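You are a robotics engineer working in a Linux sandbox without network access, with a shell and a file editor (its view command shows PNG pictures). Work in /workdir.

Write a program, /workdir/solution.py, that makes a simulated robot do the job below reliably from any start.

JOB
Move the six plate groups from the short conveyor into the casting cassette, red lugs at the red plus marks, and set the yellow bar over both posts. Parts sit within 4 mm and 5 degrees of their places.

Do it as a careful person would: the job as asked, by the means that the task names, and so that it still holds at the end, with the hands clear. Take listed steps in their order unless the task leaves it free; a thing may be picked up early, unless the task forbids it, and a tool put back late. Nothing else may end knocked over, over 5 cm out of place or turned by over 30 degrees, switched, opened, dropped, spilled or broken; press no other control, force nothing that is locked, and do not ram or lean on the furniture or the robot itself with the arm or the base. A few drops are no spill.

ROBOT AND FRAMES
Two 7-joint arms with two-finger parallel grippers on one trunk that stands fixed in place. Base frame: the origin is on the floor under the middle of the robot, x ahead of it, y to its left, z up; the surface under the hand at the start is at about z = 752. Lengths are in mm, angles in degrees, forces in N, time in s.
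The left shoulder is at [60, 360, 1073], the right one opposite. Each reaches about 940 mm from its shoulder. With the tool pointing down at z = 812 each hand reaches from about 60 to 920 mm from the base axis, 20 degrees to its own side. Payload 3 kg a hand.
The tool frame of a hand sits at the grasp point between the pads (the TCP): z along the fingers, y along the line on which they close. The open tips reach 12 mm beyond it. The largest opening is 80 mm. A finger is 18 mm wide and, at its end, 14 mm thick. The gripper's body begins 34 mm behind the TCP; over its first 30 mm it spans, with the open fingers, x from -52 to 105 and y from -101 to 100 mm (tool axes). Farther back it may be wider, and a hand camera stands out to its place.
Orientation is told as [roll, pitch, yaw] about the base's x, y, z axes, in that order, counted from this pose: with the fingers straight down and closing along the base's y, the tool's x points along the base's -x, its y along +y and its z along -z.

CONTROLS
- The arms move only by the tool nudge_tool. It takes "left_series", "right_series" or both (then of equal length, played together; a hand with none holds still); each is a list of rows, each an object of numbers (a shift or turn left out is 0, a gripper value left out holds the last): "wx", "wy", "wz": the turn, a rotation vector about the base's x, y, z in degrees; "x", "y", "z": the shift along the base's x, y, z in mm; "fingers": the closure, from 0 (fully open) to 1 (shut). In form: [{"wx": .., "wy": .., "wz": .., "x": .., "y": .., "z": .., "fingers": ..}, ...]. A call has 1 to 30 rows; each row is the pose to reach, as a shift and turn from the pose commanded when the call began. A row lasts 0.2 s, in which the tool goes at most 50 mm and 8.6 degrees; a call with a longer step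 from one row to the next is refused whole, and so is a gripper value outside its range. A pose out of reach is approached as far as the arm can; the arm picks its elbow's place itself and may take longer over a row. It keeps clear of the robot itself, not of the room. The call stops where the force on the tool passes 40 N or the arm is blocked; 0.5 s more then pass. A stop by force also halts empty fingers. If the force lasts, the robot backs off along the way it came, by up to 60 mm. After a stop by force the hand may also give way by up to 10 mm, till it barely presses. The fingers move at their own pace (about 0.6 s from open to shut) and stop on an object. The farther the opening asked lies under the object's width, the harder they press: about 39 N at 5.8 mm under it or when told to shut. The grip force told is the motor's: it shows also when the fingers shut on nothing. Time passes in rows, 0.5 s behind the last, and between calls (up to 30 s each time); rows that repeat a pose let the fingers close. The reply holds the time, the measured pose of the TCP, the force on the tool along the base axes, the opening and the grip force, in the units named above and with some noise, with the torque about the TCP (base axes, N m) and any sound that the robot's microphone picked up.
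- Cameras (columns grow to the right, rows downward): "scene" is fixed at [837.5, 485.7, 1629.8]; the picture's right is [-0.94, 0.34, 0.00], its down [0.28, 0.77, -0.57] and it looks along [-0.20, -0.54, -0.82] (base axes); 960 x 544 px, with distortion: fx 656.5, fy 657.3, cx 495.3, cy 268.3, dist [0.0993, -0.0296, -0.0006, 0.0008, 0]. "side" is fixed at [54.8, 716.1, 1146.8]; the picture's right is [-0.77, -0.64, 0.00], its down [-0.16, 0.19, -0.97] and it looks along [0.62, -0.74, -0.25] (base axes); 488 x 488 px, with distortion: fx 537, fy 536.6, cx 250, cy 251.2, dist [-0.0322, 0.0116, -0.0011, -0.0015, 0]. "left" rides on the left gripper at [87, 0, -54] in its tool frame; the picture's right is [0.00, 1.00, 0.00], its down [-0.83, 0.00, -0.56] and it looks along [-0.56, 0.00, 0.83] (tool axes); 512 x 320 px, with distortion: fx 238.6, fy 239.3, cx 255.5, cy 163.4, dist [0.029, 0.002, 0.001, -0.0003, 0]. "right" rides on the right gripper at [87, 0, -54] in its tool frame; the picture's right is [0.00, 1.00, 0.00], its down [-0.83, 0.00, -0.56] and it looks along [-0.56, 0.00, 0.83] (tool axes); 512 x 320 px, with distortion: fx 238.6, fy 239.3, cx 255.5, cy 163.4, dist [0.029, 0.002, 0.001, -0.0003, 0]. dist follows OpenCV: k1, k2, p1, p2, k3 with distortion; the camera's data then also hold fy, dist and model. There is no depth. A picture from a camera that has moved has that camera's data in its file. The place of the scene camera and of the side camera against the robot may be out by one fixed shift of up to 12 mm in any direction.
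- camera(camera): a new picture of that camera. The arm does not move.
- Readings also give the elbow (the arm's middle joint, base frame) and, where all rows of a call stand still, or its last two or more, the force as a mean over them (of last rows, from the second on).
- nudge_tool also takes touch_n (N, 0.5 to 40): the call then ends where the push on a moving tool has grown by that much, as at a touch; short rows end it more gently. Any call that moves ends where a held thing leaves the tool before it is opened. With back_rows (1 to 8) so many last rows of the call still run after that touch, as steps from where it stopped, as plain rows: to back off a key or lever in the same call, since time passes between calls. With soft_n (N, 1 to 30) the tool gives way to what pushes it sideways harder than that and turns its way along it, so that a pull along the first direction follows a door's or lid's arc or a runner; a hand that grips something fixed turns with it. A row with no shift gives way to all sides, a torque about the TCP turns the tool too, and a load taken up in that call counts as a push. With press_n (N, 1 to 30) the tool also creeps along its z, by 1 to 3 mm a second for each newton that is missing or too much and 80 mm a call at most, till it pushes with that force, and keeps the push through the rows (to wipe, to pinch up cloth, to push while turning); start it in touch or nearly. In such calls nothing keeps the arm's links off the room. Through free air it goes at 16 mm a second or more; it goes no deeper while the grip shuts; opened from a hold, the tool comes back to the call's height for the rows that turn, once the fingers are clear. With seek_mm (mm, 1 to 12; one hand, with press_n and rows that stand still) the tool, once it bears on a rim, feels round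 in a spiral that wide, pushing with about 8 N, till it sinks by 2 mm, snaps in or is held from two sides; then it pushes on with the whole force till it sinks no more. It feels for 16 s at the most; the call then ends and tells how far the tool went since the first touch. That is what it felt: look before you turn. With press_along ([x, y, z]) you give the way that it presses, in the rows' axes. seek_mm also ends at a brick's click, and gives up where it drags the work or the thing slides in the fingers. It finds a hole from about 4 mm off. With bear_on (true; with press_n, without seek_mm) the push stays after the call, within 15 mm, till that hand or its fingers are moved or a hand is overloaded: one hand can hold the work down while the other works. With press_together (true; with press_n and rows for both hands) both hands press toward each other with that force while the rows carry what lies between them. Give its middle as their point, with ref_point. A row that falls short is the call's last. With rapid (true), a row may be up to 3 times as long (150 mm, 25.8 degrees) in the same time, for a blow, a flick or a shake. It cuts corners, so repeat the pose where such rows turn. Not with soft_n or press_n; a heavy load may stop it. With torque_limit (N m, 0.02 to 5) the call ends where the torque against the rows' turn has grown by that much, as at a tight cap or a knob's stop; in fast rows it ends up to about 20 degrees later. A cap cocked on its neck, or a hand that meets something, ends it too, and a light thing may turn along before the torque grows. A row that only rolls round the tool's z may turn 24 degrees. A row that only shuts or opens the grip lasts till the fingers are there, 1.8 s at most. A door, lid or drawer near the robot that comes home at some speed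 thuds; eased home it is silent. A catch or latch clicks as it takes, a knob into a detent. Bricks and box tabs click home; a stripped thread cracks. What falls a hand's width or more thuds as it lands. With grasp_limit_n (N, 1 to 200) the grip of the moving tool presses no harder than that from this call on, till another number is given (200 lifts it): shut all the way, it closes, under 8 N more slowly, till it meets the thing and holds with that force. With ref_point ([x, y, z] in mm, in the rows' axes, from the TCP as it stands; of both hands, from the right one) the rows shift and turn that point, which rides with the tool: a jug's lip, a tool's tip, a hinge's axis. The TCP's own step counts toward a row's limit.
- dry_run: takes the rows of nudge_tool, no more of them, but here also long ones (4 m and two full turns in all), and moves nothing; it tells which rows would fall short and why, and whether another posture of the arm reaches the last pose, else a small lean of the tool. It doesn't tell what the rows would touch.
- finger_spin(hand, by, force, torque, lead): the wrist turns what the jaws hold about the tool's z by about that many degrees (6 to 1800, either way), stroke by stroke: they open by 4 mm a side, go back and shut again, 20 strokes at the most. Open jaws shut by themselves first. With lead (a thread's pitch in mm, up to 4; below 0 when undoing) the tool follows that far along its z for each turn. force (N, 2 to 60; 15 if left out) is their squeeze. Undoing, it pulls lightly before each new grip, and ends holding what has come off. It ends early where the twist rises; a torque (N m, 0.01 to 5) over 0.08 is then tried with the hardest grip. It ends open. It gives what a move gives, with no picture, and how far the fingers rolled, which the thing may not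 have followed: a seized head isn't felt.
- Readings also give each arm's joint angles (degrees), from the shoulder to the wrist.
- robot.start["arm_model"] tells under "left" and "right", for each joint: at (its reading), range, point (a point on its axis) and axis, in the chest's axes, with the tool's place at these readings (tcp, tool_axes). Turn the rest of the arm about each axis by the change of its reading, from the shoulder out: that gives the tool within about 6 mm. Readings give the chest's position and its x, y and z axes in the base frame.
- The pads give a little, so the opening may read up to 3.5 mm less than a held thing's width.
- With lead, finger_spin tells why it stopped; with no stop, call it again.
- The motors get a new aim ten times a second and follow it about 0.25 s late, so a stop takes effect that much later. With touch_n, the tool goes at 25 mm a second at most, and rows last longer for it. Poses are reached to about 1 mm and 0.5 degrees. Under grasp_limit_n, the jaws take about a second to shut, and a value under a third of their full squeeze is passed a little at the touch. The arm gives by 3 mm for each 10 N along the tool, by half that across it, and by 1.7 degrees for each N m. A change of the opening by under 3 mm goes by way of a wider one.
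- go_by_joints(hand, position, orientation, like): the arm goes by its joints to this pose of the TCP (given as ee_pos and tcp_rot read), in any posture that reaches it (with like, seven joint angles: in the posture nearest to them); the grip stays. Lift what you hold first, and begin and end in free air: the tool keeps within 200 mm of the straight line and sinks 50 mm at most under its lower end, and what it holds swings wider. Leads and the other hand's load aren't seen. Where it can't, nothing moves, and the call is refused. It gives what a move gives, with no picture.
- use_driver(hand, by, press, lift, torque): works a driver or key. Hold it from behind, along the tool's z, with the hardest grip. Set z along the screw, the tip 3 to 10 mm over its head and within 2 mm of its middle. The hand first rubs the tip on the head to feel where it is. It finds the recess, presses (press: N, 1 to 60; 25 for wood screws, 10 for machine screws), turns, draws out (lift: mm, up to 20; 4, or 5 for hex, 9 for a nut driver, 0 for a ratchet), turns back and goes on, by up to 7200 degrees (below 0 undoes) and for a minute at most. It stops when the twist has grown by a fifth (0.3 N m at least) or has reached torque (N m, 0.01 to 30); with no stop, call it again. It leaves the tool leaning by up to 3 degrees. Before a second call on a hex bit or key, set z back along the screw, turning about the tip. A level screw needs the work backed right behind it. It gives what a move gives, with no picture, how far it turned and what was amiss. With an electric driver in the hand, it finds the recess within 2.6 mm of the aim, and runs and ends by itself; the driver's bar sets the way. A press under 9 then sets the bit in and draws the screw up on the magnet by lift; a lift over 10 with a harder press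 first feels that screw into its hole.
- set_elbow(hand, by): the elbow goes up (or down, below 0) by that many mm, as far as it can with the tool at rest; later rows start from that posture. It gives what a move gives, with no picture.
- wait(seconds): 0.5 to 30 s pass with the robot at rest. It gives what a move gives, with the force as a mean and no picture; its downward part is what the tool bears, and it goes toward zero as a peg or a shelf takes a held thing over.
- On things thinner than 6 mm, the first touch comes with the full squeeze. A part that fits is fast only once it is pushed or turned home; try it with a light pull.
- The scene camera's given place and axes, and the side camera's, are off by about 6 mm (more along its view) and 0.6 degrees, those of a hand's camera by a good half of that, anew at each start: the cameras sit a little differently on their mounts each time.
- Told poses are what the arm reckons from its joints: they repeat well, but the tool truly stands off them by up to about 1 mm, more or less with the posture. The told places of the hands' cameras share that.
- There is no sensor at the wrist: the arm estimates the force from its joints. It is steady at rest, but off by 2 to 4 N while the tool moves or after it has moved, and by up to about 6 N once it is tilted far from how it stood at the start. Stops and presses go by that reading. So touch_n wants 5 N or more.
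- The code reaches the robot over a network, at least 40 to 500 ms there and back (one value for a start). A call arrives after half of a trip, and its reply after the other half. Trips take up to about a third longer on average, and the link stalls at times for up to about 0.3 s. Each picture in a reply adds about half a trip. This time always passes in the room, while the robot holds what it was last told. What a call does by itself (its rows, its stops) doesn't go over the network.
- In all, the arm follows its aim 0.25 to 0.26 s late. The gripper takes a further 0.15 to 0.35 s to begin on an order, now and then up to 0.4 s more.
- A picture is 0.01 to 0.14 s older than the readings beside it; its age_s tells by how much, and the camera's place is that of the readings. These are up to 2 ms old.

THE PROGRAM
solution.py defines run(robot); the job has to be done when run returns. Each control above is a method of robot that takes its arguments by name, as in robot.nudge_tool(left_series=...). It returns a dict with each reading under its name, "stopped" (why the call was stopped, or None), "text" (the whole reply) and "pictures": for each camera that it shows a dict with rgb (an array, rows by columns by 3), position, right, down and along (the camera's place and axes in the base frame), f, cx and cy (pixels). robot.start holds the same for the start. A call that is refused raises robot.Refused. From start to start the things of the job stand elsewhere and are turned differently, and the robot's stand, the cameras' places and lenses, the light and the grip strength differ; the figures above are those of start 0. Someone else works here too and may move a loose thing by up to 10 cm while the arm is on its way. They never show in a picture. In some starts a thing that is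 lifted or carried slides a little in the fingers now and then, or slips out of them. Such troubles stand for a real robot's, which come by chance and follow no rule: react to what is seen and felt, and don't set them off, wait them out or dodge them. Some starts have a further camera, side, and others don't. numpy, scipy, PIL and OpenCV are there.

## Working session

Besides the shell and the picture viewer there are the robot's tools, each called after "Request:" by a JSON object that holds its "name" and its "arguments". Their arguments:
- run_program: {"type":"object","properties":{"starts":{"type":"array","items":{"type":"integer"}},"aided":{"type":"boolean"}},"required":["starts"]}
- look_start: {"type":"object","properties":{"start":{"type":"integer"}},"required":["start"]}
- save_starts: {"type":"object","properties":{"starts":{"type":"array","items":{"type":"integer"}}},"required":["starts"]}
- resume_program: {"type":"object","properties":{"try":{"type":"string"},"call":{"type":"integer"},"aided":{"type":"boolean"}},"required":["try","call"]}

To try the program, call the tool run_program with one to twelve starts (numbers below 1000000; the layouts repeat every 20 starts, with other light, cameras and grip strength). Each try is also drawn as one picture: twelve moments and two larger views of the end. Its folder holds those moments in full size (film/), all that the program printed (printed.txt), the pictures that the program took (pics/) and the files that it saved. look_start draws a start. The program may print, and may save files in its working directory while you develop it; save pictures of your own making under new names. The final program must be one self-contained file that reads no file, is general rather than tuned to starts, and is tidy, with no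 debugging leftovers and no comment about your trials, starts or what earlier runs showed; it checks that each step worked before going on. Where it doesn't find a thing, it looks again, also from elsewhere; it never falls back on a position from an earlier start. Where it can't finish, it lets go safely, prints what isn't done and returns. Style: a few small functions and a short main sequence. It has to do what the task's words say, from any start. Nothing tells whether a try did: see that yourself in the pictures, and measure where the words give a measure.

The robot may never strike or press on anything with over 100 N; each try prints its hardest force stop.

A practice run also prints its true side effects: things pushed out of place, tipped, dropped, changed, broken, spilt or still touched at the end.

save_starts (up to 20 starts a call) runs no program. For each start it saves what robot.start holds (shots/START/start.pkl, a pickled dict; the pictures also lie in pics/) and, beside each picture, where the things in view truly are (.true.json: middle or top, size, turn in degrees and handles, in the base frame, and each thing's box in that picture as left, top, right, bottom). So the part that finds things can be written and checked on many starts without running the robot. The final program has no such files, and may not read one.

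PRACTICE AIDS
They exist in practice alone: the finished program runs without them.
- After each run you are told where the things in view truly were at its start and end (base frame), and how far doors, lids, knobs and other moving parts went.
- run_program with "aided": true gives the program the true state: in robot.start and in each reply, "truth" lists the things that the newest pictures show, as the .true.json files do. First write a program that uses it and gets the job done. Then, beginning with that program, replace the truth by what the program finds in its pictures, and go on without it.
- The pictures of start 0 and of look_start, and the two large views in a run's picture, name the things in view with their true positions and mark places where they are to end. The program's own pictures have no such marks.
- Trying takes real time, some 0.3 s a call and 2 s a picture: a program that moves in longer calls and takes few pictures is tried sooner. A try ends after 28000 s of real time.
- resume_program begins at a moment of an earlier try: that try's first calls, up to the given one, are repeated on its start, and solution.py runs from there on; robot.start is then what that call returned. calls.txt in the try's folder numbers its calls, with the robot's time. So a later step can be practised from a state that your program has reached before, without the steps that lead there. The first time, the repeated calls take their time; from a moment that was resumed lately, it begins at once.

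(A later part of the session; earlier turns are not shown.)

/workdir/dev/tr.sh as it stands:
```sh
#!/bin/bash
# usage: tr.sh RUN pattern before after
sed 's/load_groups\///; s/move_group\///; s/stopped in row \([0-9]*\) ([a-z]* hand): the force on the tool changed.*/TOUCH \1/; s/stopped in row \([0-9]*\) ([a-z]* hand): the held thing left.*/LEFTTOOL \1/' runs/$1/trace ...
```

```bash
cd /workdir; sed -n 330,820p dev/main.py
```

```text
    groups = []
    for pose, score in sorted(found, key=lambda candidate: -candidate[1]):
        if score and not any(alike(pose, other, 25, 999, LUG_MIDDLE) for other in groups):
            groups.append(pose)
    return groups


def find_bar(views, cassette):
    def strip(x, y):
        return (abs(x) < 290) * ((abs(y) < 14) - 0.5 * (abs(abs(y) - 26) < 7)) - (abs(x) < 55) * (abs(y) < 8)

    found = []
    for top in (0, 75, POST_SHOULDER + 20):
        spots = plane(320, 280, 4) + apply(cassette, (0, 0, top))
        _, spot, yaw = best_match(agreed(views, "yellow", spots).clip(0, 0.8), spots, strip, range(0, 180, 2))
        found.append(fit(views, BAR, frame(*spot, yaw=yaw) @ frame(z=-12), range(6), scales=(10, 5, 2, 0)))
    bar, match = best_fit(found)
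    require(match > 0.6, "the bar is not to be seen")
    roll, pitch, yaw = numbers(bar)[3:]
    flat, flat_match = fit(views, BAR, frame(*bar[:2, 3], TABLE_Z, yaw=yaw), (X, Y, YAW), scales=(5, 2, 0))
    if flat_match > match - 0.03:
        return flat
    require(abs(roll) < 40, "the bar lies on its side")
    return frame(*bar[:3, 3], roll * (abs(roll) > 6), pitch * (abs(pitch) > 1.5), yaw)


# ---------------------------------------------------------------- the robot

class Arm:
    def __init__(self, robot, name, reply):
        self.robot, self.name, self.reply = robot, name, reply
        self.side = 1 if name == "left" else -1
        self.mount = np.eye(4)
        self.way_back = []  # poses that bring the held thing over a place where it can be put down

    def read(self, what):
        return self.reply[f"{self.name}_{what}"]

    @property
    def pose(self):
        return frame(*self.read("ee_pos"), *self.read("tcp_rot"))

    def holds(self, width, within=4):
        return abs(self.read("finger_gap") - width) < within and self.read("finger_force") > 5

    def wound(self, pose):
        """The pose's numbers, with the yaw counted the way that this wrist gets there."""
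        values = numbers(pose)
        values[YAW] = self.side * ((self.side * values[YAW] + 232) % 360 - 232)
        return values

    def turns_to(self, pose):
        return -205 < self.side * self.wound(pose)[YAW] < 100

    def look(self, between_fingers=False):
        picture = self.robot.camera(camera=self.name)["pictures"][self.name]
        return View(picture, self.mount, None if between_fingers else apply(self.pose, (-14, 0, -12)))

    def send(self, rows, helpers=(), **limits):
        """Play the rows, on the helping arms too; False if they were stopped."""
        series = {f"{arm.name}_series": rows for arm in (self, *helpers)}
        try:
            self.reply.update(self.robot.nudge_tool(**series, **limits))
        except self.robot.Refused as refusal:
            raise Trouble(f"a move was refused: {refusal}")
        return not self.reply["stopped"]

    def fingers(self, gap, force=200):
        self.send([{"fingers": 1 - min(gap, 80) / 80}] * 4, grasp_limit_n=force)
        if gap:
            self.way_back = []

    def follow(self, goals, step, **options):
        """Go through the poses on straight lines, easing in and out; False if the arm was stopped."""
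        path = [self.wound(self.pose)]
        for goal in goals:
            way = self.wound(goal) - path[-1]
            count = int(max(norm(way[:3]) / step, abs(way[3:]).sum() / 8)) + 1
            path += list(path[-1] + np.convolve(np.ones(count), np.ones(3)).cumsum()[:, None] / (3 * count) * way)
        poses = [frame(*values) for values in path + path[-1:]]
        for first in range(0, len(poses) - 1, 30):
            start, rows = poses[first], []
            for pose in poses[first + 1:first + 31]:
                turn = Rotation.from_matrix(pose[:3, :3] @ start[:3, :3].T).as_rotvec(degrees=True)
                rows.append(dict(zip(("x", "y", "z", "wx", "wy", "wz"), np.r_[(pose - start)[:3, 3], turn].tolist())))
            if not self.send(rows, **options):
                return False
        return True

    def move(self, *goals, step=45):
        require(self.follow(goals, step), f"the {self.name} hand was stopped: {self.reply['stopped']}")
        require(alike(self.pose, goals[-1], 8, 3), f"the {self.name} hand fell short of its aim")

    def feel(self, *goals, force=9):
        """Go slowly through the poses; True if the hand met something on the way."""
        return not self.follow(goals, 5, touch_n=force)

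    def travel(self, goal):
        """Go to the pose above everything that stands on the table."""
        over = [at_height(pose, max(pose[Z, 3], TRAVEL_Z)) for pose in (self.pose, goal)]
        self.move(*over, goal)

    def park(self):
        rest = frame(400, 520 * self.side, 1180)
        if not alike(self.pose, rest, 10, 5):
            self.travel(rest)

    def let_go(self):
        """Put down what is in the hand, if anything, and rise."""
        self.send([{"z": 0}] * 3)
        if self.holds(40, within=33):
            if self.way_back:
                self.follow([at_height(self.pose, self.way_back[0][Z, 3]), *self.way_back], 25)
            self.feel(at_height(self.pose, PLATE_Z + 20))
            self.fingers(self.read("finger_gap") + 16)
        self.follow([at_height(self.pose, max(self.pose[Z, 3], TRAVEL_Z + 50))], 25)


class Cell:
    """The two arms, of which one leads at a time, and the cassette once it is found."""

    def __init__(self, robot):
        latest_reply = dict(robot.start)
        self.arms = [Arm(robot, name, latest_reply) for name in ("left", "right")]
        self.cassette, self.pockets = None, []
        self.views, self.overviews = None, 0

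    def other(self, arm):
        return self.arms[1 - self.arms.index(arm)]

    def use(self, arm):
        self.other(arm).park()
        self.arm = arm
        return arm

    def arm_for(self, pose):
        return min(self.arms, key=lambda arm: (not arm.turns_to(pose), -arm.side * pose[Y, 3]))

    def tour(self, origin, stations):
        """The views of the left and of the right hand from poses given for the left one; the right mirrors them."""
        views = {}
        for arm in sorted(self.arms, key=lambda arm: arm is not self.arm):
            self.use(arm)
            for x, y, z, pitch, yaw in stations:
                arm.travel(origin @ frame(x, y * arm.side, z, 0, pitch, yaw * arm.side))
                views.setdefault(arm, []).append(arm.look())
        return [views[arm] for arm in self.arms]

    def overview(self):
        """Four views of the work place; new ones, from somewhat other places, once the last are discarded."""
        if not self.views:
            x, y = [(0, 0), (-25, -60), (10, 40), (-45, -20)][self.overviews % 4]
            stations = [(60 + x, 170 + y, 420, 8, 0), (-10 + x, 160 + y, 530, 10, 0)]
            self.views = sum(self.tour(self.cassette, stations), [])
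            self.overviews += 1
        return self.views


# ---------------------------------------------------------------- the groups

def outline(group):
    """Points around the group as seen from above, all at the height of its top."""
    foot = plane(1, 1, 0.25).reshape(-1, 3) * GROUP_SIZE / 2
    points = apply(group, np.r_[foot, foot + (0, 0, GROUP_SIZE[Z])])
    points[:, Z] = points[:, Z].max()
    return points


def highest_within(pose, half_sizes, obstacles):
    inside = (abs(apply(inv(pose), obstacles)[:, :2]) < half_sizes).all(1)
    return obstacles[inside, Z].max(initial=0)


def carry_route(cell, group, pocket, obstacles):
    """Poses for the held group's foot: up and over the conveyor's fins, then on the lowest way to above the pocket.

    It goes around what is tall, and comes in at a slant so that the pocket's walls would bear it if it slid.
    """
    cassette = cell.cassette
    x0, y0 = apply(inv(cassette), group[:3, 3])[:2]
    y1 = apply(inv(cassette), pocket[:3, 3])[Y]
    yaw0, yaw1 = (cell.arm.wound(pose)[YAW] - numbers(cassette)[YAW] for pose in (group, pocket))

    def level(*route):
        steps = np.linspace(route[:-1], route[1:], 12).reshape(-1, 3)
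        top = max(highest_within(cassette @ frame(x, y, yaw=yaw), GROUP_SIZE[:2] / 2 + CLEARANCE, obstacles)
                  for x, y, yaw in steps)
        return max(WALL_TOP, top - cassette[Z, 3]) + CLEARANCE

    out = [(x0, y0, yaw0), (min(x0, FIN_X - 69), y0, yaw0)]
    routes = []
    for slant, aside, mouth in product((20, -20, 0), (0, 15, -15, 40, -40), (y1, (y0 + y1) / 2)):
        nearly = yaw1 + np.clip(yaw0 + slant - yaw1, -30, 30)
        route = [out[1], (min(x0, 65), mouth, yaw0 + slant), (0, y1 + aside, yaw0 + slant), (0, y1 + aside, nearly),
                 (0, y1, yaw1)]
        routes.append((level(*route) // 20, slant == 0, abs(np.diff(route, axis=0)).sum(), route))
    route = min(routes)[-1]
    low = level(*route)
    over_fins = [cassette @ frame(x, y, max(level(*out), low), yaw=yaw) for x, y, yaw in out]
    across = [cassette @ frame(x, y, low, yaw=yaw) for x, y, yaw in route[1:]]
    return over_fins + [frame(z=15) @ across[0]], across


def over_group(group, x, z):
    """A pose for the hand at the group, leaning a little less to the side to keep the palm off the neighbours."""
    return group @ about((0, 0, GRIP_HEIGHT), roll=-np.clip(numbers(group)[ROLL], -8, 8)) @ frame(x, 0, z)


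def pick_group(cell, group, grip_height):
    """Look at the group from close by till it stands where it is expected, and grip it."""
    arm = cell.use(cell.arm_for(group))
    arm.fingers(60)
    for _ in range(4):
        expected = group
        arm.travel(over_group(expected, -45, 202))
        view, unrolled = arm.look(), expected @ about(LUG_MIDDLE, roll=-numbers(expected)[ROLL])
        group, score = best_fit(measure_group([view], guess, cell.cassette) for guess in (expected, unrolled))
        require(score, "a group is not where it was")
        if alike(group, expected, 8, 8, LUG_MIDDLE):
            break
    else:
        raise Trouble("the looks at a group do not agree")
    grip = over_group(group, 0, grip_height)
    arm.feel(over_group(group, 0, GROUP_SIZE[Z] + 15), grip, force=12)
    require(alike(arm.pose, grip, 6, 3), "the hand met something over a group")
    arm.fingers(0)
    require(arm.holds(GROUP_SIZE[Y], within=6), "the fingers missed a group")
    return arm


def group_in_hand(arm, expected, least_pitch=2):
    """The pose of the held group in the hand's frame; between the pads it can only slide and pitch."""
    views, free = [arm.look(between_fingers=True)], (X, Y, Z, PITCH, YAW)
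    seen, match = best_fit(fit(views, LUGS, arm.pose @ expected, free, scales) for scales in ((5, 2, 0.7, 0), (0.7, 0)))
    require(match > 0.6 and arm.holds(GROUP_SIZE[Y]), "a group is no longer in the hand")
    held = inv(arm.pose) @ seen
    x, _, z = apply(held, LUG_MIDDLE)
    return levelled(frame(x, 0, z, pitch=numbers(held)[PITCH]) @ frame(*-LUG_MIDDLE), LUG_MIDDLE, least_pitch)


def seat_group(arm, pocket, held):
    """Lower the held group into its pocket; if it catches on the rim, heed a slight pitch too, then aim aside."""
    for (x, y), least_pitch in product([(0, 0), (3, 0), (-3, 0), (0, 2.5), (0, -2.5)], (5, 1)):
        held = group_in_hand(arm, held, least_pitch)
        over = pocket @ frame(x, y, WALL_TOP + CLEARANCE) @ inv(held)
        arm.move(over, step=20)
        arm.feel(*(pocket @ frame(x, y, z) @ inv(held) for z in (3, -2)))
        require(arm.holds(GROUP_SIZE[Y]), "a group is no longer in the hand")
        if (inv(pocket) @ arm.pose @ held)[Z, 3] < 10:
            arm.fingers(52)
            arm.move(at_height(arm.pose, TRAVEL_Z), step=30)
            require(sits_in([arm.look()], pocket), "a group does not sit in its pocket")
            return
        arm.move(over, step=10)
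    raise Trouble("a group does not go into its pocket")


def move_group(cell, group, pocket, obstacles):
    """Take the group to its pocket; if it touches down on the way, see how it now sits in the hand and go on."""
    at_post = abs(apply(inv(cell.cassette), pocket[:3, 3])[Y]) > POST_Y - PALM_HALF_LENGTH - 20
    grip_height = GRIP_HEIGHT_AT_POST if at_post else GRIP_HEIGHT
    arm, held = pick_group(cell, group, grip_height), frame(z=-grip_height)
    for _ in range(4):
        group = arm.pose @ held
        out, across = ([foot @ inv(held) for foot in leg] for leg in carry_route(cell, group, pocket, obstacles))
        arm.way_back = arm.way_back or [at_height(out[-1], TRAVEL_Z + 80), *out[::-1]]
        arm.move(at_height(arm.pose, out[0][Z, 3] + min(abs(numbers(group)[PITCH]), 25)), *out, step=25)
        if not arm.feel(*across):
            return seat_group(arm, pocket, held)
        arm.fingers(0)
        held = group_in_hand(arm, held)
    raise Trouble("a group does not get across the cassette")


def load_groups(cell):
    """True if all pockets are seen to be filled; else move the groups that are to be found into the empty ones."""
    views = cell.overview()
    filled, empty = [], []
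    for pocket in cell.pockets:
        (filled if sits_in(views, pocket) else empty).append(pocket)
    if not empty:
        return True
    loose = [group for group in find_groups(views, cell.cassette)
             if not any(alike(group, pocket, 25, 999, LUG_MIDDLE) for pocket in filled)][:len(empty)]
    require(len(loose) == len(empty), "not all six groups are to be seen")
    detours = [[(inv(pocket) @ group)[Y, 3] ** 2 for pocket in empty] for group in loose]
    jobs = [(loose[group], empty[pocket]) for group, pocket in zip(*linear_sum_assignment(detours))]
    posts = [(x, y + side * POST_Y, POST_TOP) for x, y, side in product((-8, 0, 8), (-10, 10), (-1, 1))]
    fins = plane(35, 320, 10).reshape(-1, 3) + (FIN_X + 35, 0, FIN_TOP)

    def around(job):
        others = filled + [other[0] for other in jobs if other is not job]
        return np.vstack([apply(cell.cassette, np.r_[posts, fins])] + [outline(group) for group in others])

    def urgency(job):
        """First those with room for the fingers and a free pocket; of these strays, then those to be turned."""
        group, pocket = job
        arm = cell.arm_for(group)
        crowded = (highest_within(group, (15, 50), around(job)) > group[Z, 3] + FIN_TOP
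                   or highest_within(pocket, GROUP_SIZE[:2] / 2 + 4, around(job)) > 0)
        on_conveyor = (inv(cell.cassette) @ group)[X, 3] > 150
        off_middle = abs(pocket[Y, 3] - cell.cassette[Y, 3])
        return crowded, on_conveyor, alike(group, pocket, 999, 45), arm is not cell.arm, off_middle

    while jobs:
        job = min(jobs, key=urgency)
        move_group(cell, *job, around(job))
        jobs = [other for other in jobs if other is not job]
        filled.append(job[1])
    return False


# ---------------------------------------------------------------- the bar

def facing(arm, bar):
    """The bar's pose with the end in front that suits this wrist."""
    return min(bar, bar @ frame(yaw=180), key=lambda pose: abs(arm.wound(pose)[YAW] + 90 * arm.side))


def confirm_bar(arm, bar):
    """The bar's exact pose from close by, if it lies where it is expected."""
    seen, match = fit([arm.look()], BAR, bar, (X, Y, YAW))
    require(match > 0.6 and alike(seen, bar, 8, 3), "the bar is not where it should be")
    return seen


def grip_bar(cell, bar, lean=0, force=200):
    """Grip the handle with the nearer hand, leaned away from the cassette: (arm, the bar's pose in the hand)."""
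    arm = cell.use(cell.arms[int(bar[Y, 3] + cell.cassette[Y, 3] < 0)])
    bar, handle = facing(arm, bar), frame(z=HANDLE_HEIGHT + lean / 15, roll=lean * arm.side)
    arm.fingers(HANDLE_WIDTH + 26)
    arm.travel(frame(z=130) @ bar @ handle)
    grip = confirm_bar(arm, bar) @ handle
    arm.move(grip @ frame(z=30), step=20)
    require(not arm.feel(grip, force=12), "the hand met something over the bar")
    arm.fingers(0, force)
    require(arm.holds(HANDLE_WIDTH + lean / 5, within=6), "the fingers missed the bar's handle")
    return arm, inv(handle)


def release_bar(arm):
    arm.fingers(HANDLE_WIDTH + 26)
    clear = arm.pose @ frame(z=30)
    arm.move(clear, at_height(clear, max(clear[Z, 3] + 70, TRAVEL_Z)), step=30)


def in_the_palms_way(cell, bar):
    """Whether groups in the cassette would keep the upright hand from the bar's handle."""
    x, y, z = apply(inv(cell.cassette), bar[:3, 3])
    return z < WALL_TOP and abs(y) < POST_Y and BAR_WAIT_X + 5 < x < 0


def shift_bar(cell, bar, lean):
    """Move the bar away from the cassette: just off the table with the hand upright, or sliding with it leaned."""
    arm, held = grip_bar(cell, bar, lean, force=15 if lean else 200)
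    _, y, z = apply(inv(cell.cassette), bar[:3, 3])
    goal = facing(arm, cell.cassette @ frame(BAR_WAIT_X, y, z, yaw=90))
    lift = frame(z=1 if lean else 6)
    arm.move(lift @ arm.pose, lift @ goal @ inv(held), step=10)
    if not lean:
        arm.feel(frame(z=-5) @ goal @ inv(held), force=7)
    release_bar(arm)
    return confirm_bar(arm, goal)


def make_room(cell):
    """True once the bar lies where the hand can take it beside the loaded cassette."""
    bar = find_bar(cell.overview(), cell.cassette)
    if in_the_palms_way(cell, bar):
        bar = shift_bar(cell, bar, lean=0)
    return not in_the_palms_way(cell, bar)


def carry_with_both(cell, held, goal):
    """Carry the bar toward the goal with the other hand, if it gets there, on its end, so that it can't tumble."""
    arm, helper = cell.arm, cell.other(cell.arm)
    x, y, _ = apply(inv(cell.cassette), arm.pose[:3, 3])
    raised = facing(arm, cell.cassette @ frame(min(x, BAR_WAIT_X), y, 12, yaw=90)) @ inv(held)
    bar_end = held @ frame(POST_Y + 5, 0, 8, yaw=180)
    helper.fingers(BAR_WIDTH + 22)
    helper.travel(at_height(raised @ bar_end, TRAVEL_Z))
    helper.follow([frame(z=40) @ raised @ bar_end], 30)
    arm.move(frame(z=10) @ arm.pose, raised, step=10)
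    helper.feel(raised @ bar_end)
    helper.fingers(0)
    if helper.holds(BAR_WIDTH):
        arm.follow([at_height(raised, goal[Z, 3]), goal], 10, helpers=[helper])
    if not arm.holds(HANDLE_WIDTH):
        over_posts = apply(inv(cell.cassette), helper.pose[:3, 3])[X] > -20
        helper.way_back = [at_height((goal if over_posts else raised) @ bar_end, helper.pose[Z, 3])]
        release_bar(arm)
        cell.use(helper)
        raise Trouble("the bar's handle slipped out of the fingers")
    release_bar(helper)
    helper.park()


def thread_bar(arm, seat, held):
    """Lower the held bar over the posts below it, a little to one side if it catches on them."""
    for x, y, yaw in (0, 0, 0), (0, 0, 0.5), (0, 0, -0.5), (0, 2.5, 0), (0, -2.5, 0), (3, 0, 0), (-3, 0, 0):
        require(arm.holds(HANDLE_WIDTH), "the bar is no longer in the hand")
        seen, match = fit([arm.look()], BAR._replace(glare=0), arm.pose @ held, (X, Y, Z), scales=(5, 2, 0))
        slide, _, rise = (inv(arm.pose @ held) @ seen)[:3, 3] * (match > 0.8)
        aim = seat @ frame(x - slide * (abs(slide) > 2), y, -rise, yaw=yaw) @ inv(held)
        over = frame(z=POST_TOP - POST_SHOULDER + 12) @ aim
        arm.move(over, step=10)
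        arm.feel(frame(z=-5) @ aim, force=7)
        require(arm.holds(HANDLE_WIDTH), "the bar is no longer in the hand")
        if arm.pose[Z, 3] - aim[Z, 3] < 7:
            return release_bar(arm)
        arm.move(over, step=10)
    raise Trouble("the bar does not go over the posts")


def set_bar(cell):
    """True if the bar is seen on the posts over six seated groups; else carry it there."""
    views = cell.overview()
    seat = cell.cassette @ frame(z=POST_SHOULDER, yaw=90)
    if lies_on_posts(views, seat):
        require(all(sits_in(views, pocket) for pocket in cell.pockets), "not all groups are seen in their pockets")
        return True
    bar = find_bar(views, cell.cassette)
    x, _, z = apply(inv(cell.cassette), bar[:3, 3])
    if in_the_palms_way(cell, bar):
        leans = np.radians(np.arange(31, 60))
        clear = PALM_HALF_LENGTH * np.cos(leans) - PALM_HEIGHT * np.sin(leans) < -x - GROUP_SIZE[X] / 2 - 6
        require(clear.any(), "the bar lies too close to the groups")
        shift_bar(cell, bar, lean=np.degrees(leans[clear.argmax()]))
        return False
    arm, held = grip_bar(cell, bar)
    seat = facing(arm, seat)
    over = at_height(seat, cell.cassette[Z, 3] + POST_TOP + 25) @ inv(held)
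    way_back = [at_height(arm.pose, TRAVEL_Z)]
    if z < WALL_TOP:
        carry_with_both(cell, held, over)
    arm.way_back = way_back
    arm.move(at_height(arm.pose, over[Z, 3]), over, step=10)
    thread_bar(arm, seat, held)
    return False


# ---------------------------------------------------------------- the job

def locate_cassette(cell):
    """Find the cassette from high up, then measure it and the cameras from around it."""
    x, y = [(450, 0), (400, -100), (500, 100), (400, 100), (500, -100)][cell.overviews % 5]
    cell.overviews += 1
    rough, red_ends = find_cassette(sum(cell.tour(frame(x, y, PLATE_Z), [(0, 170, 500, 12, 0)]), []))
    stations = [(-60, 60, 320, 20, 0), (-75, 60, 250, 0, 0), (-90, 150, 280, 0, -90), (75, 60, 260, 0, -180)]
    cell.cassette, mounts = calibrate(cell.tour(rough, stations), rough, red_ends)
    for arm, mount in zip(cell.arms, mounts):
        arm.mount = mount
    cell.pockets = [cell.cassette @ frame(y=y, yaw=180 * (end > 0)) for end, y in zip(red_ends, POCKET_Y)]
    cell.overviews = 0
    return True


def clear_hands(cell):
    cell.use(cell.arm).park()
    return True


def persist(cell, step, attempts):
    """Repeat the step, each time with new views, till it reports that its result is there to be seen."""
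    for _ in range(attempts):
        try:
            if step(cell):
                return True
        except Trouble as trouble:
            print(f"Looking again: {trouble}")
            cell.arm.let_go()
        cell.views = None
    return False


def run(robot):
    cell = Cell(robot)
    if not persist(cell, locate_cassette, 5):
        print("Not done: the cassette was not found; no group is loaded and the bar is not set.")
    else:
        persist(cell, make_room, 3)
        if not persist(cell, load_groups, 14):
            print("Not done: not all groups sit in the cassette, and the bar is not set.")
        elif not persist(cell, set_bar, 8):
            print("Not done: the groups were loaded, but the bar is not seen over them on both posts.")
        else:
            print("Done: six groups sit in the cassette and the bar lies over both posts.")
    persist(cell, clear_hands, 2)
```

```bash
cd /workdir; dev/tr.sh 043_start1002 "passed its limit" 16 22; echo ------; dev/tr.sh 043_start1011 "passed its limit" 12 12; echo -----;  dev/tr.sh 043_start1015 "passed its limit" 12 12; grep "out of reach" runs/043_*/trace.txt | cut -c1-330
```

```text
   fit set_bar/grip_bar/confirm_bar/fit yellow 0.96 centre [256.3, -81.5, 766.0] [0.0, 0.0, 90.7] moved [2.6, -0.7, 0.0, 0.0, 0.0, -0.0]
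443.3 #145 set_bar/grip_bar right n8 [256.3, -81.6, 814.5] [-0.3, -0.1, 90.4] F [0.7, 0.2, -1.6] gap 44.0 0.1  
446.0 #146 set_bar/grip_bar right n10 [256.5, -82.1, 783.9] [0.2, -0.2, 90.8] F [2.0, 2.4, -1.1] gap 44.0 0.0  
448.0 #147 set_bar/grip_bar right n4 [256.6, -82.2, 783.2] [0.2, -0.2, 90.7] F [1.5, 1.3, -1.6] gap 17.8 42.6  
      truth ('hold', (256.0, -82.0, 766.0), -89.0, 0)
450.1 #148 set_bar/carry_with_both left n4 [400.1, 519.8, 1180.0] [-0.3, 0.1, 0.1] F [0.0, 1.0, 1.5] gap 49.9 0.2  
455.0 #149 set_bar/carry_with_both left n21 [254.0, 193.0, 1002.2] [0.0, 0.0, -89.6] F [0.3, 1.0, 1.5] gap 49.9 0.0  
457.7 #150 set_bar/carry_with_both left n10 [256.7, 190.8, 875.2] [-0.1, 0.2, -89.6] F [0.2, 0.1, 1.7] gap 49.9 0.0  {'left hand out of reach, approa': 'row 6 (row 6: joint 4 at its end (1 i
460.2 #151 set_bar/carry_with_both right n9 [255.7, -81.8, 808.7] [0.1, 0.3, 90.3] F [0.5, 0.3, -6.0] gap 17.8 42.1  
      truth ('hold', (256.0, -81.0, 792.0), -90.0, 1)
465.8 #152 set_bar/carry_with_both left n24 [254.4, 193.0, 771.8] [-0.1, 0.1, -89.6] F [-0.4, 0.2, 3.0] gap 49.9 0.1  
467.7 #153 set_bar/carry_with_both left n4 [254.3, 193.0, 771.9] [-0.2, 0.0, -89.6] F [-0.9, 1.6, 3.5] gap 27.9 43.0  
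      truth ('hold', (256.0, -82.0, 792.0), -90.0, 1)
470.4 #154 set_bar/carry_with_both left n30 [255.6, 192.1, 851.0] [0.0, -0.7, -89.9] F [-1.9, -0.9, 3.7] gap 27.9 43.4  {'left hand out of reach, approa': 'row 10 (row 10: joint 4 at its end
      with right [255.7, -82.1, 894.8] [0.1, 0.9, 90.0] F [0.8, 1.1, -10.2] gap 17.8 42.8
      truth ('hold', (255.0, -82.0, 878.0), -90.0, 2)
473.0 #155 set_bar/carry_with_both left n11 [321.4, 203.7, 849.1] [1.4, 0.3, -88.7] F [-5.8, -0.8, 1.1] gap 27.9 42.9 stopped in row 10 (left hand): the force on the tool passed its limit at
      with right [327.7, -69.2, 895.1] [-0.9, 0.6, 91.3] F [-0.3, 1.7, -5.0] gap 17.8 43.1
      truth ('hold', (328.0, -70.0, 878.0), -89.0, 3)
475.3 #156 set_bar/carry_with_both/release_bar left n4 [321.2, 203.5, 849.6] [1.2, 0.4, -88.6] F [-0.6, 0.2, 1.5] gap 44.0 0.0  
478.3 #157 set_bar/carry_with_both/release_bar left n11 [322.0, 203.7, 1000.8] [1.2, 0.4, -89.1] F [0.6, -0.4, -0.1] gap 44.0 0.1  
      truth ('hold', (328.0, -70.0, 877.0), -89.0, 3)
483.2 #158 set_bar/carry_with_both left n21 [399.6, 520.1, 1180.1] [0.1, -0.3, -0.2] F [-0.5, -0.4, 1.5] gap 44.0 0.1  
488.7 #159 set_bar right n24 [424.9, -50.4, 982.9] [-0.2, 0.1, 90.6] F [0.2, 0.2, -5.3] gap 17.8 42.9  
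      truth ('hold', (425.0, -50.0, 965.0), -89.0, 2)
488.7 #160 picture 39 set_bar/thread_bar
   fit set_bar/thread_bar/fit yellow 0.95 centre [424.9, -49.6, 967.7] [-0.2, 0.1, 90.6] moved [0.8, 0.1, 2.8, 0.0, 0.0, -0.0]
490.9 #161 set_bar/thread_bar right n5 [424.7, -50.4, 967.6] [-0.2, 0.1, 90.1] F [1.3, -0.4, -6.0] gap 17.8 42.8  
      truth ('hold', (425.0, -50.0, 950.0), -90.0, 2)
493.9 #162 set_bar/thread_bar right n12 [425.0, -50.1, 931.0] [0.2, -0.7, 90.1] F [0.6, -0.1, -7.0] gap 17.8 43.1 TOUCH 11
      truth ('hold', (425.0, -49.0, 914.0), -90.0, 0)
495.9 #163 set_bar/thread_bar/release_bar right n4 [424.8, -50.3, 931.2] [0.1, -0.2, 90.1] F [0.8, 0.3, -3.3] gap 44.0 0.1  
498.6 #164 set_bar/thread_bar/release_bar right n10 [424.7, -49.7, 1031.4] [0.1, -0.2, 90.1] F [0.9, 0.0, -3.1] gap 44.0 0.0  
503.7 #165 set_bar right n22 [496.5, -260.1, 1171.5] [0.0, 8.1, 0.7] F [0.9, 1.0, -2.2] gap 44.0 0.0  
503.7 #166 picture 40 set_bar
507.3 #167 set_bar right n12 [425.4, -251.0, 1282.3] [0.0, 9.6, 0.3] F [2.3, -0.8, -0.9] gap 44.0 0.2  
507.3 #168 picture 41 set_bar
511.6 #169 set_bar right n16 [400.6, -520.1, 1180.0] [0.0, 0.5, -0.3] F [0.6, 0.4, -1.6] gap 44.0 0.0  
515.9 #170 set_bar left n18 [493.4, 160.0, 1172.0] [0.0, 8.0, 0.3] F [0.1, 1.6, 1.1] gap 44.0 0.0  
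------
   fit make_room/find_bar/fit yellow 0.96 centre [288.2, -108.8, 767.1] [-0.1, 0.1, 90.3] moved [-0.9, 0.3, 1.0, -0.1, 0.1, 0.3]
   fit make_room/find_bar/fit yellow 0.96 centre [288.2, -108.8, 767.1] [-0.1, 0.1, 90.3] moved [-0.9, 4.3, -74.0, -0.1, 0.1, 0.3]
   fit make_room/find_bar/fit yellow 0.90 centre [289.1, -106.2, 777.9] [-0.2, 0.7, 90.3] moved [-2.2, 11.4, -144.1, -0.2, 0.7, -1.7]
   fit make_room/find_bar/fit yellow 0.96 centre [288.1, -108.9, 766.0] [0.0, 0.0, 90.3] moved [-0.1, 0.1, 0.0, 0.0, 0.0, -0.0]
89.7 #35 make_room/shift_bar/grip_bar right n4 [414.2, -260.3, 1282.6] [0.2, 9.9, -0.4] F [1.8, 0.0, 2.8] gap 44.0 0.0  
95.0 #36 make_room/shift_bar/grip_bar right n23 [287.7, -108.5, 913.8] [-0.1, 0.0, 90.3] F [2.5, -0.8, 2.7] gap 44.0 0.0  
95.0 #37 picture 14 make_room/shift_bar/grip_bar/confirm_bar
   fit make_room/shift_bar/grip_bar/confirm_bar/fit yellow 0.96 centre [287.5, -110.1, 766.0] [0.0, 0.0, 90.2] moved [-1.1, 0.6, 0.0, 0.0, 0.0, -0.1]
97.7 #38 make_room/shift_bar/grip_bar right n8 [287.8, -109.9, 813.7] [-0.1, 0.0, 90.3] F [-0.9, -1.3, 3.0] gap 44.0 0.1  
100.2 #39 make_room/shift_bar/grip_bar right n9 [287.3, -110.3, 784.4] [-0.1, 0.0, 90.3] F [-0.4, 1.0, 4.0] gap 44.0 0.1  
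102.1 #40 make_room/shift_bar/grip_bar right n4 [287.3, -110.4, 784.5] [-0.1, -0.1, 90.3] F [0.1, 0.8, 3.2] gap 17.9 37.1  
      truth ('hold', (287.0, -110.0, 766.0), -90.0, 0)
104.7 #41 make_room/shift_bar right n10 [260.8, -108.0, 792.1] [0.4, 0.2, 89.5] F [1.1, -1.4, 3.2] gap 17.8 37.2 stopped in row 10 (right hand): the force on the tool passed its limit at 40 
      truth ('hold', (261.0, -108.0, 766.0), -91.0, 0)
106.0 #42  right n3 [260.8, -107.5, 791.4] [0.0, 0.3, 89.5] F [1.6, -1.2, 2.8] gap 18.0 2.6  
109.5 #43  right n14 [260.7, -108.1, 1052.4] [0.0, 0.3, 89.5] F [0.7, 0.0, 1.9] gap 17.4 0.2  
      truth ('hold', (261.0, -109.0, 766.0), -91.0, 0)
114.6 #44 make_room right n22 [459.0, -210.3, 1172.0] [0.2, 7.9, 0.0] F [0.3, -0.1, 1.7] gap 17.4 0.0  
114.6 #45 picture 15 make_room
118.0 #46 make_room right n12 [389.7, -199.2, 1282.0] [0.0, 9.9, -0.2] F [1.1, 0.2, 1.9] gap 17.4 0.0  
118.0 #47 picture 16 make_room
122.6 #48 make_room right n17 [399.6, -520.4, 1179.8] [0.0, 0.3, -0.3] F [1.9, 1.0, 2.3] gap 17.4 0.0  
127.5 #49 make_room left n21 [459.8, 10.1, 1172.2] [-0.2, 7.8, -0.1] F [0.3, -0.6, -2.7] gap 80.0 0.0  
127.5 #50 picture 17 make_room
130.9 #51 make_room left n12 [390.1, 0.1, 1281.9] [0.1, 10.2, -0.3] F [1.8, -1.5, -2.1] gap 80.0 0.0  
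-----
      truth ('red-', (490.0, -300.0, 900.0), 20.0, 0)
230.7 #71 move_group right n30 [426.2, -284.8, 936.8] [0.1, 0.2, 81.2] F [-0.5, -0.1, -12.3] gap 38.1 35.0  
      truth ('red-', (426.0, -286.0, 885.0), 81.0, 0)
234.9 #72 move_group right n17 [425.5, -299.5, 937.3] [0.2, -0.1, -180.0] F [-1.1, 0.0, -13.4] gap 38.1 35.8  
      truth ('red-', (425.0, -300.0, 886.0), -180.0, 0)
234.9 #73 picture 21 seat_group/group_in_hand
   fit seat_group/group_in_hand/best_fit/fit red 0.92 centre [424.2, -300.3, 886.2] [0.2, -1.3, -180.0] moved [2.8, 0.7, 1.4, 0.0, -1.2, 0.0]
   fit seat_group/group_in_hand/best_fit/fit red 0.93 centre [424.3, -300.4, 886.1] [0.2, -1.2, -179.9] moved [2.6, 0.7, 1.3, -0.0, -1.1, 0.1]
237.2 #74 seat_group right n4 [426.0, -300.1, 936.9] [-0.1, 0.0, -179.6] F [0.0, -0.5, -10.7] gap 38.1 35.8  
      truth ('red-', (426.0, -300.0, 885.0), -179.0, 0)
241.9 #75 seat_group right n18 [426.2, -299.7, 879.6] [0.4, 0.1, 179.9] F [-0.6, -0.1, -11.5] gap 38.1 36.7 TOUCH 18
      truth ('red-', (426.0, -300.0, 828.0), -180.0, 0)
242.8 #76 seat_group right n4 [426.8, -299.4, 879.4] [0.4, 0.4, 179.9] F [-6.3, -0.3, 13.9] gap 52.2 0.1 stopped in row 1 (right hand): the force on the tool passed its limit at 40 N (the re
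      truth ('red-', (426.0, -301.0, 827.0), -180.0, 0)
245.3 #77 seat_group right n8 [425.7, -299.1, 1001.6] [0.4, 0.4, 179.9] F [-1.3, 0.7, -0.6] gap 37.4 0.1  
245.3 #78 picture 22 seat_group
   fit seat_group/sits_in/fit red 0.97 centre [426.3, -300.4, 826.4] [0.0, 0.0, -179.7] moved [-0.5, 0.7, -1.3, 0.0, 0.0, 0.2]
252.6 #79 pick_group right n30 [400.9, -520.3, 1180.9] [-0.1, -0.4, -0.2] F [-0.5, 0.6, -0.4] gap 37.4 0.0  
253.8 #80 pick_group right n2 [400.9, -520.3, 1180.9] [-0.1, -0.4, -0.1] F [-0.8, 0.6, -0.4] gap 37.4 0.1  
255.8 #81 pick_group left n4 [399.6, 520.3, 1179.8] [0.1, 0.2, -0.2] F [0.7, 0.5, -1.4] gap 59.9 0.1  
260.8 #82 pick_group left n21 [568.6, 50.5, 1002.5] [0.1, 0.1, 0.3] F [0.2, 0.8, -0.4] gap 59.9 0.1  
260.8 #83 picture 23 pick_group
   fit pick_group/best_fit/measure_group/measure_group/fit red 0.97 centre [622.2, 50.8, 877.1] [0.7, -5.2, 0.7] moved [15.8, 1.2, 1.1, 0.7, -5.2, 0.1]
   fit pick_group/best_fit/measure_group/measure_group/best_fit/fit blue 0.84 centre [617.0, 50.0, 873.3] [0.1, -0.6, 0.7] moved [1.5, 0.3, 0.5, 0.1, -0.6, -0.0]
   fit pick_group/best_fit/measure_group/measure_group/fit red 0.97 centre [616.5, 49.6, 872.6] [0.0, 0.0, 0.3] moved [0.2, -0.3, -0.3, 0.0, 0.0, -0.3]
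runs/043_start1002/trace.txt:457.7 #150 set_bar/carry_with_both left n10 [256.7, 190.8, 875.2] [-0.1, 0.2, -89.6] F [0.2, 0.1, 1.7] gap 49.9 0.0  {'left hand out of reach, approa': 'row 6 (row 6: joint 4 at its end (1 is at the shoulder); short by 9.0 mm and 0.0 degrees)'}
runs/043_start1002/trace.txt:470.4 #154 set_bar/carry_with_both left n30 [255.6, 192.1, 851.0] [0.0, -0.7, -89.9] F [-1.9, -0.9, 3.7] gap 27.9 43.4  {'left hand out of reach, approa': 'row 10 (row 10: joint 4 at its end (1 is at the shoulder); short by 10.0 mm and 0.0 degrees)'}
runs/043_start1005/trace.txt:428.8 #151 set_bar/carry_with_both left n10 [258.0, 291.3, 1001.4] [0.0, -0.2, -90.2] F [-0.2, 1.0, 0.3] gap 50.5 0.1  {'left hand out of reach, approa': 'row 1 (row 1: joint 2, 4 at its end (1 is at the shoulder); short by 9.0 mm and 0.0 degrees)'}
runs/043_start1005/trace.txt:432.4 #153 set_bar/carry_with_both left n30 [259.3, 290.6, 998.0] [-0.3, 0.3, -90.2] F [-0.5, 1.2, -0.2] gap 50.5 0.1  {'left hand out of reach, approa': 'row 3 (row 3: joint 2, 4 at its end (1 is at the shoulder); short by 6.0 mm and 0.0 degrees)'}
runs/043_start1005/trace.txt:433.4 #154 set_bar/carry_with_both left n19 [260.6, 290.0, 994.1] [-0.3, 0.2, -90.2] F [-0.4, 1.2, 0.0] gap 50.5 0.1  {'left hand out of reach, approa': 'row 2 (row 2: joint 2, 4 at its end (1 is at the shoulder); short by 6.0 mm and 0.0 degrees)'}
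runs/043_start1006/trace.txt:460.7 #152 set_bar/carry_with_both right n10 [255.4, -233.0, 970.5] [-0.1, 0.0, 89.3] F [0.4, -1.6, 0.7] gap 50.0 0.0  {'right hand out of reach, appro': "row 3 (row 3: the arm would meet the robot's body; short by 23.0 mm and 0.0 degrees)"}
runs/043_start1006/trace.txt:464.4 #154 set_bar/carry_with_both right n30 [255.2, -233.2, 969.3] [-0.1, 0.1, 89.3] F [0.5, -0.3, 1.4] gap 50.0 0.0  {'right hand out of reach, appro': "row 2 (row 2: the arm would meet the robot's body; short by 5.0 mm and 0.0 degrees)"}
runs/043_start1006/trace.txt:465.3 #155 set_bar/carry_with_both right n13 [255.2, -233.2, 969.4] [-0.1, 0.0, 89.3] F [0.6, -0.5, 1.4] gap 50.0 0.1  {'right hand out of reach, appro': "row 1 (row 1: the arm would meet the robot's body; short by 5.0 mm and 0.0 degrees)"}
```

```bash
cd /workdir; grep -H "passed its limit" runs/0[2-4]*/trace.txt | sed 's/stopped in row \([0-9]*\) ([a-z]* hand): the force on the tool passed its limit at \([0-9]*\) N.*/STOP row \1 \2N/; s/load_groups\///; s/move_group\///; s/runs\///; s/\/trace.txt//' | cut -c1-200; ls runs/0[2-4]*/trace.txt | wc -l; cat runs/043_start1002/printed.txt | tail; ls runs/043_start1002
```

```text
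026_start49:573.7 #179  right n25 [305.9, -38.0, 784.4] [0.2, 0.1, 89.7] F [-0.3, -1.5, -4.1] gap 17.9 44.7 STOP row 24 40N
040_start2:343.9 #115 seat_group left n18 [425.0, 150.2, 879.9] [0.0, -0.1, -0.4] F [1.4, -0.7, -11.0] gap 38.0 26.5 STOP row 18 40N
041_start0:241.8 #71 seat_group right n18 [574.2, -200.1, 879.6] [0.0, 0.2, 179.9] F [0.9, 1.1, -11.3] gap 38.0 38.6 STOP row 17 40N
041_start13:601.7 #189  right n4 [473.6, -241.0, 929.1] [0.4, -0.1, 94.2] F [-2.3, 2.7, 4.2] gap 55.1 0.1 STOP row 1 40N
043_start1002:473.0 #155 set_bar/carry_with_both left n11 [321.4, 203.7, 849.1] [1.4, 0.3, -88.7] F [-5.8, -0.8, 1.1] gap 27.9 42.9 STOP row 10 49N
043_start1006:405.2 #130 seat_group left n18 [429.2, 199.5, 879.9] [0.2, 0.0, -0.2] F [-0.5, 0.6, -12.2] gap 38.0 36.1 STOP row 18 40N
043_start1011:104.7 #41 make_room/shift_bar right n10 [260.8, -108.0, 792.1] [0.4, 0.2, 89.5] F [1.1, -1.4, 3.2] gap 17.8 37.2 STOP row 10 40N
043_start1015:242.8 #76 seat_group right n4 [426.8, -299.4, 879.4] [0.4, 0.4, 179.9] F [-6.3, -0.3, 13.9] gap 52.2 0.1 STOP row 1 40N
32
Done: six groups sit in the cassette and the bar lies over both posts.
cpu 54 pictures 44
calls.txt
film
film.png
log.pkl
pics
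printed.txt
solution.py
trace.txt
```

```bash
cd /workdir; cat dev/wrap.py; python - <<'E'
import json,glob
for s in range(1000,1020):
    f=glob.glob(f'shots/{s}/pics/*scene*.true.json') or glob.glob(f'shots/{s}/*scene*.true.json')
    d=json.load(open(f[0]))
    L=d if isinstance(d,list) else d.get('things',d)
    print(s,[(t['name'][:14],[round(v) for v in (t.get('middle') or t.get('top'))]) for t in L if 'group' not in t['name']])
E
```

```text
# ======================= development wrapper (not part of the program) =======================
import pickle, sys, time, traceback
_LOG, _TXT, _SEEN = [], [], {}
_DROPS = {}
def _things(r): return [t for t in r.get('truth', []) if 'plate group' in t['name'] or 'hold-down' in t['name']]
def _where():
    names = [f.name for f in traceback.extract_stack() if f.name in globals() and not f.name.startswith('_') and f.name not in ('run', 'persist')]
    return '/'.join(names)
class _Spy:
    def __init__(s, robot):
        s.robot, s.Refused = robot, robot.Refused
        s.start = {k: v for k, v in robot.start.items() if k != 'truth'}; s.last = {h: robot.start for h in ('left', 'right')}; s.t = 0; s.n = 0; s.count = {}
    def note(s, r):
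        for t in _things(r):
            key = (t['name'][:4], tuple(t['centre']), t['yaw'], t['tilt'])
            if key not in _SEEN: _SEEN[key] = 1; _TXT.append('      truth ' + str(key))
    def nudge_tool(s, **kw):
        h = 'left' if 'left_series' in kw else 'right'; w = _where(); s.n += 1
        kw = _hook(s, h, w, kw)
        r = dict(s.robot.nudge_tool(**kw)); s.last[h] = r
        both = 'left_series' in kw and 'right_series' in kw
        if both: s.last['right'] = r
        if s.count.pop('fake', 0): r['stopped'] = 'DROP by the wrapper'
        s.t = r['time_s']
        extra = {k[:30]: str(v)[:110] for k, v in r.items() if not k.startswith(('left_', 'right_', 'chest', 'stop')) and k not in ('text', 'time_s', 'stopped', 'truth', 'pictures') and 'allow' not in k}
        _TXT.append(f"{s.t} #{s.n} {w} {h} n{len(kw[h+'_series'])} {r[h+'_ee_pos']} {r[h+'_tcp_rot']} F {r[h+'_contact_force']} gap {r[h+'_finger_gap']} {r[h+'_finger_force']} {(r['stopped'] or '')[:100]} {extra or ''}")
        if both: _TXT.append(f"      with right {r['right_ee_pos']} {r['right_tcp_rot']} F {r['right_contact_force']} gap {r['right_finger_gap']} {r['right_finger_force']}")
        s.note(r)
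        return {k: v for k, v in r.items() if k != 'truth'}
    def camera(s, camera):
        r = s.robot.camera(camera=camera); l = s.last[camera]; s.n += 1
        _LOG.append(dict(tag=_where(), cam=camera, pic=r['pictures'][camera], truth=r.get('truth'), pose=np.r_[l[camera + '_ee_pos'], l[camera + '_tcp_rot']], t=s.t))
        _TXT.append(f"{s.t} #{s.n} picture {len(_LOG)-1} {_where()}"); s.note(r)
        return {k: v for k, v in r.items() if k != 'truth'}
def _hook(s, h, w, kw): return kw
_fit, _calibrate, _run, _route = fit, calibrate, run, carry_route
def fit(views, model, pose, free, *a, **kw):
    p, m = _fit(views, model, pose, free, *a, **kw)
    if 'find_groups' not in _where(): _TXT.append(f"   fit {_where()} {model.colour} {m:.2f} centre {apply(p, (0, 0, 26 if model.colour == 'yellow' else 75.5)).round(1).tolist()} {numbers(p)[3:].round(1).tolist()} moved {numbers(inv(pose) @ p).round(1).tolist()}")
    return p, m
_measure = measure_group
def measure_group(*a, **kw):
    p, m = _measure(*a, **kw)
    if m: _TXT.append(f"   group {_where()} {m:.2f} centre {apply(p, (0, 0, 75.5)).round(1).tolist()} {numbers(p)[3:].round(1).tolist()}")
    return p, m
def calibrate(*a):
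    c, m = _calibrate(*a); _LOG[0]['cal'] = (c, dict(left=m[0], right=m[1]), a[2])
    _TXT.append(f"   cal {numbers(c).round(2).tolist()} {[numbers(x).round(2).tolist() for x in m]}")
    return c, m
def carry_route(cell, *a):
    r = _route(cell, *a); _TXT.append('   route ' + str([numbers(inv(cell.cassette) @ p)[[0, 1, 2, 5]].round().astype(int).tolist() for p in r[0] + r[1]])); return r
def run(robot):
    spy = _Spy(robot); t0 = time.process_time()
    try: _run(spy)
    finally:
        pickle.dump(_LOG, open('log.pkl', 'wb')); open('trace.txt', 'w').write('\n'.join(_TXT)); print('cpu', round(time.process_time() - t0), 'pictures', len(_LOG))Traceback (most recent call last):
  File "<stdin>", line 6, in <module>
TypeError: 'NoneType' object is not iterable
```

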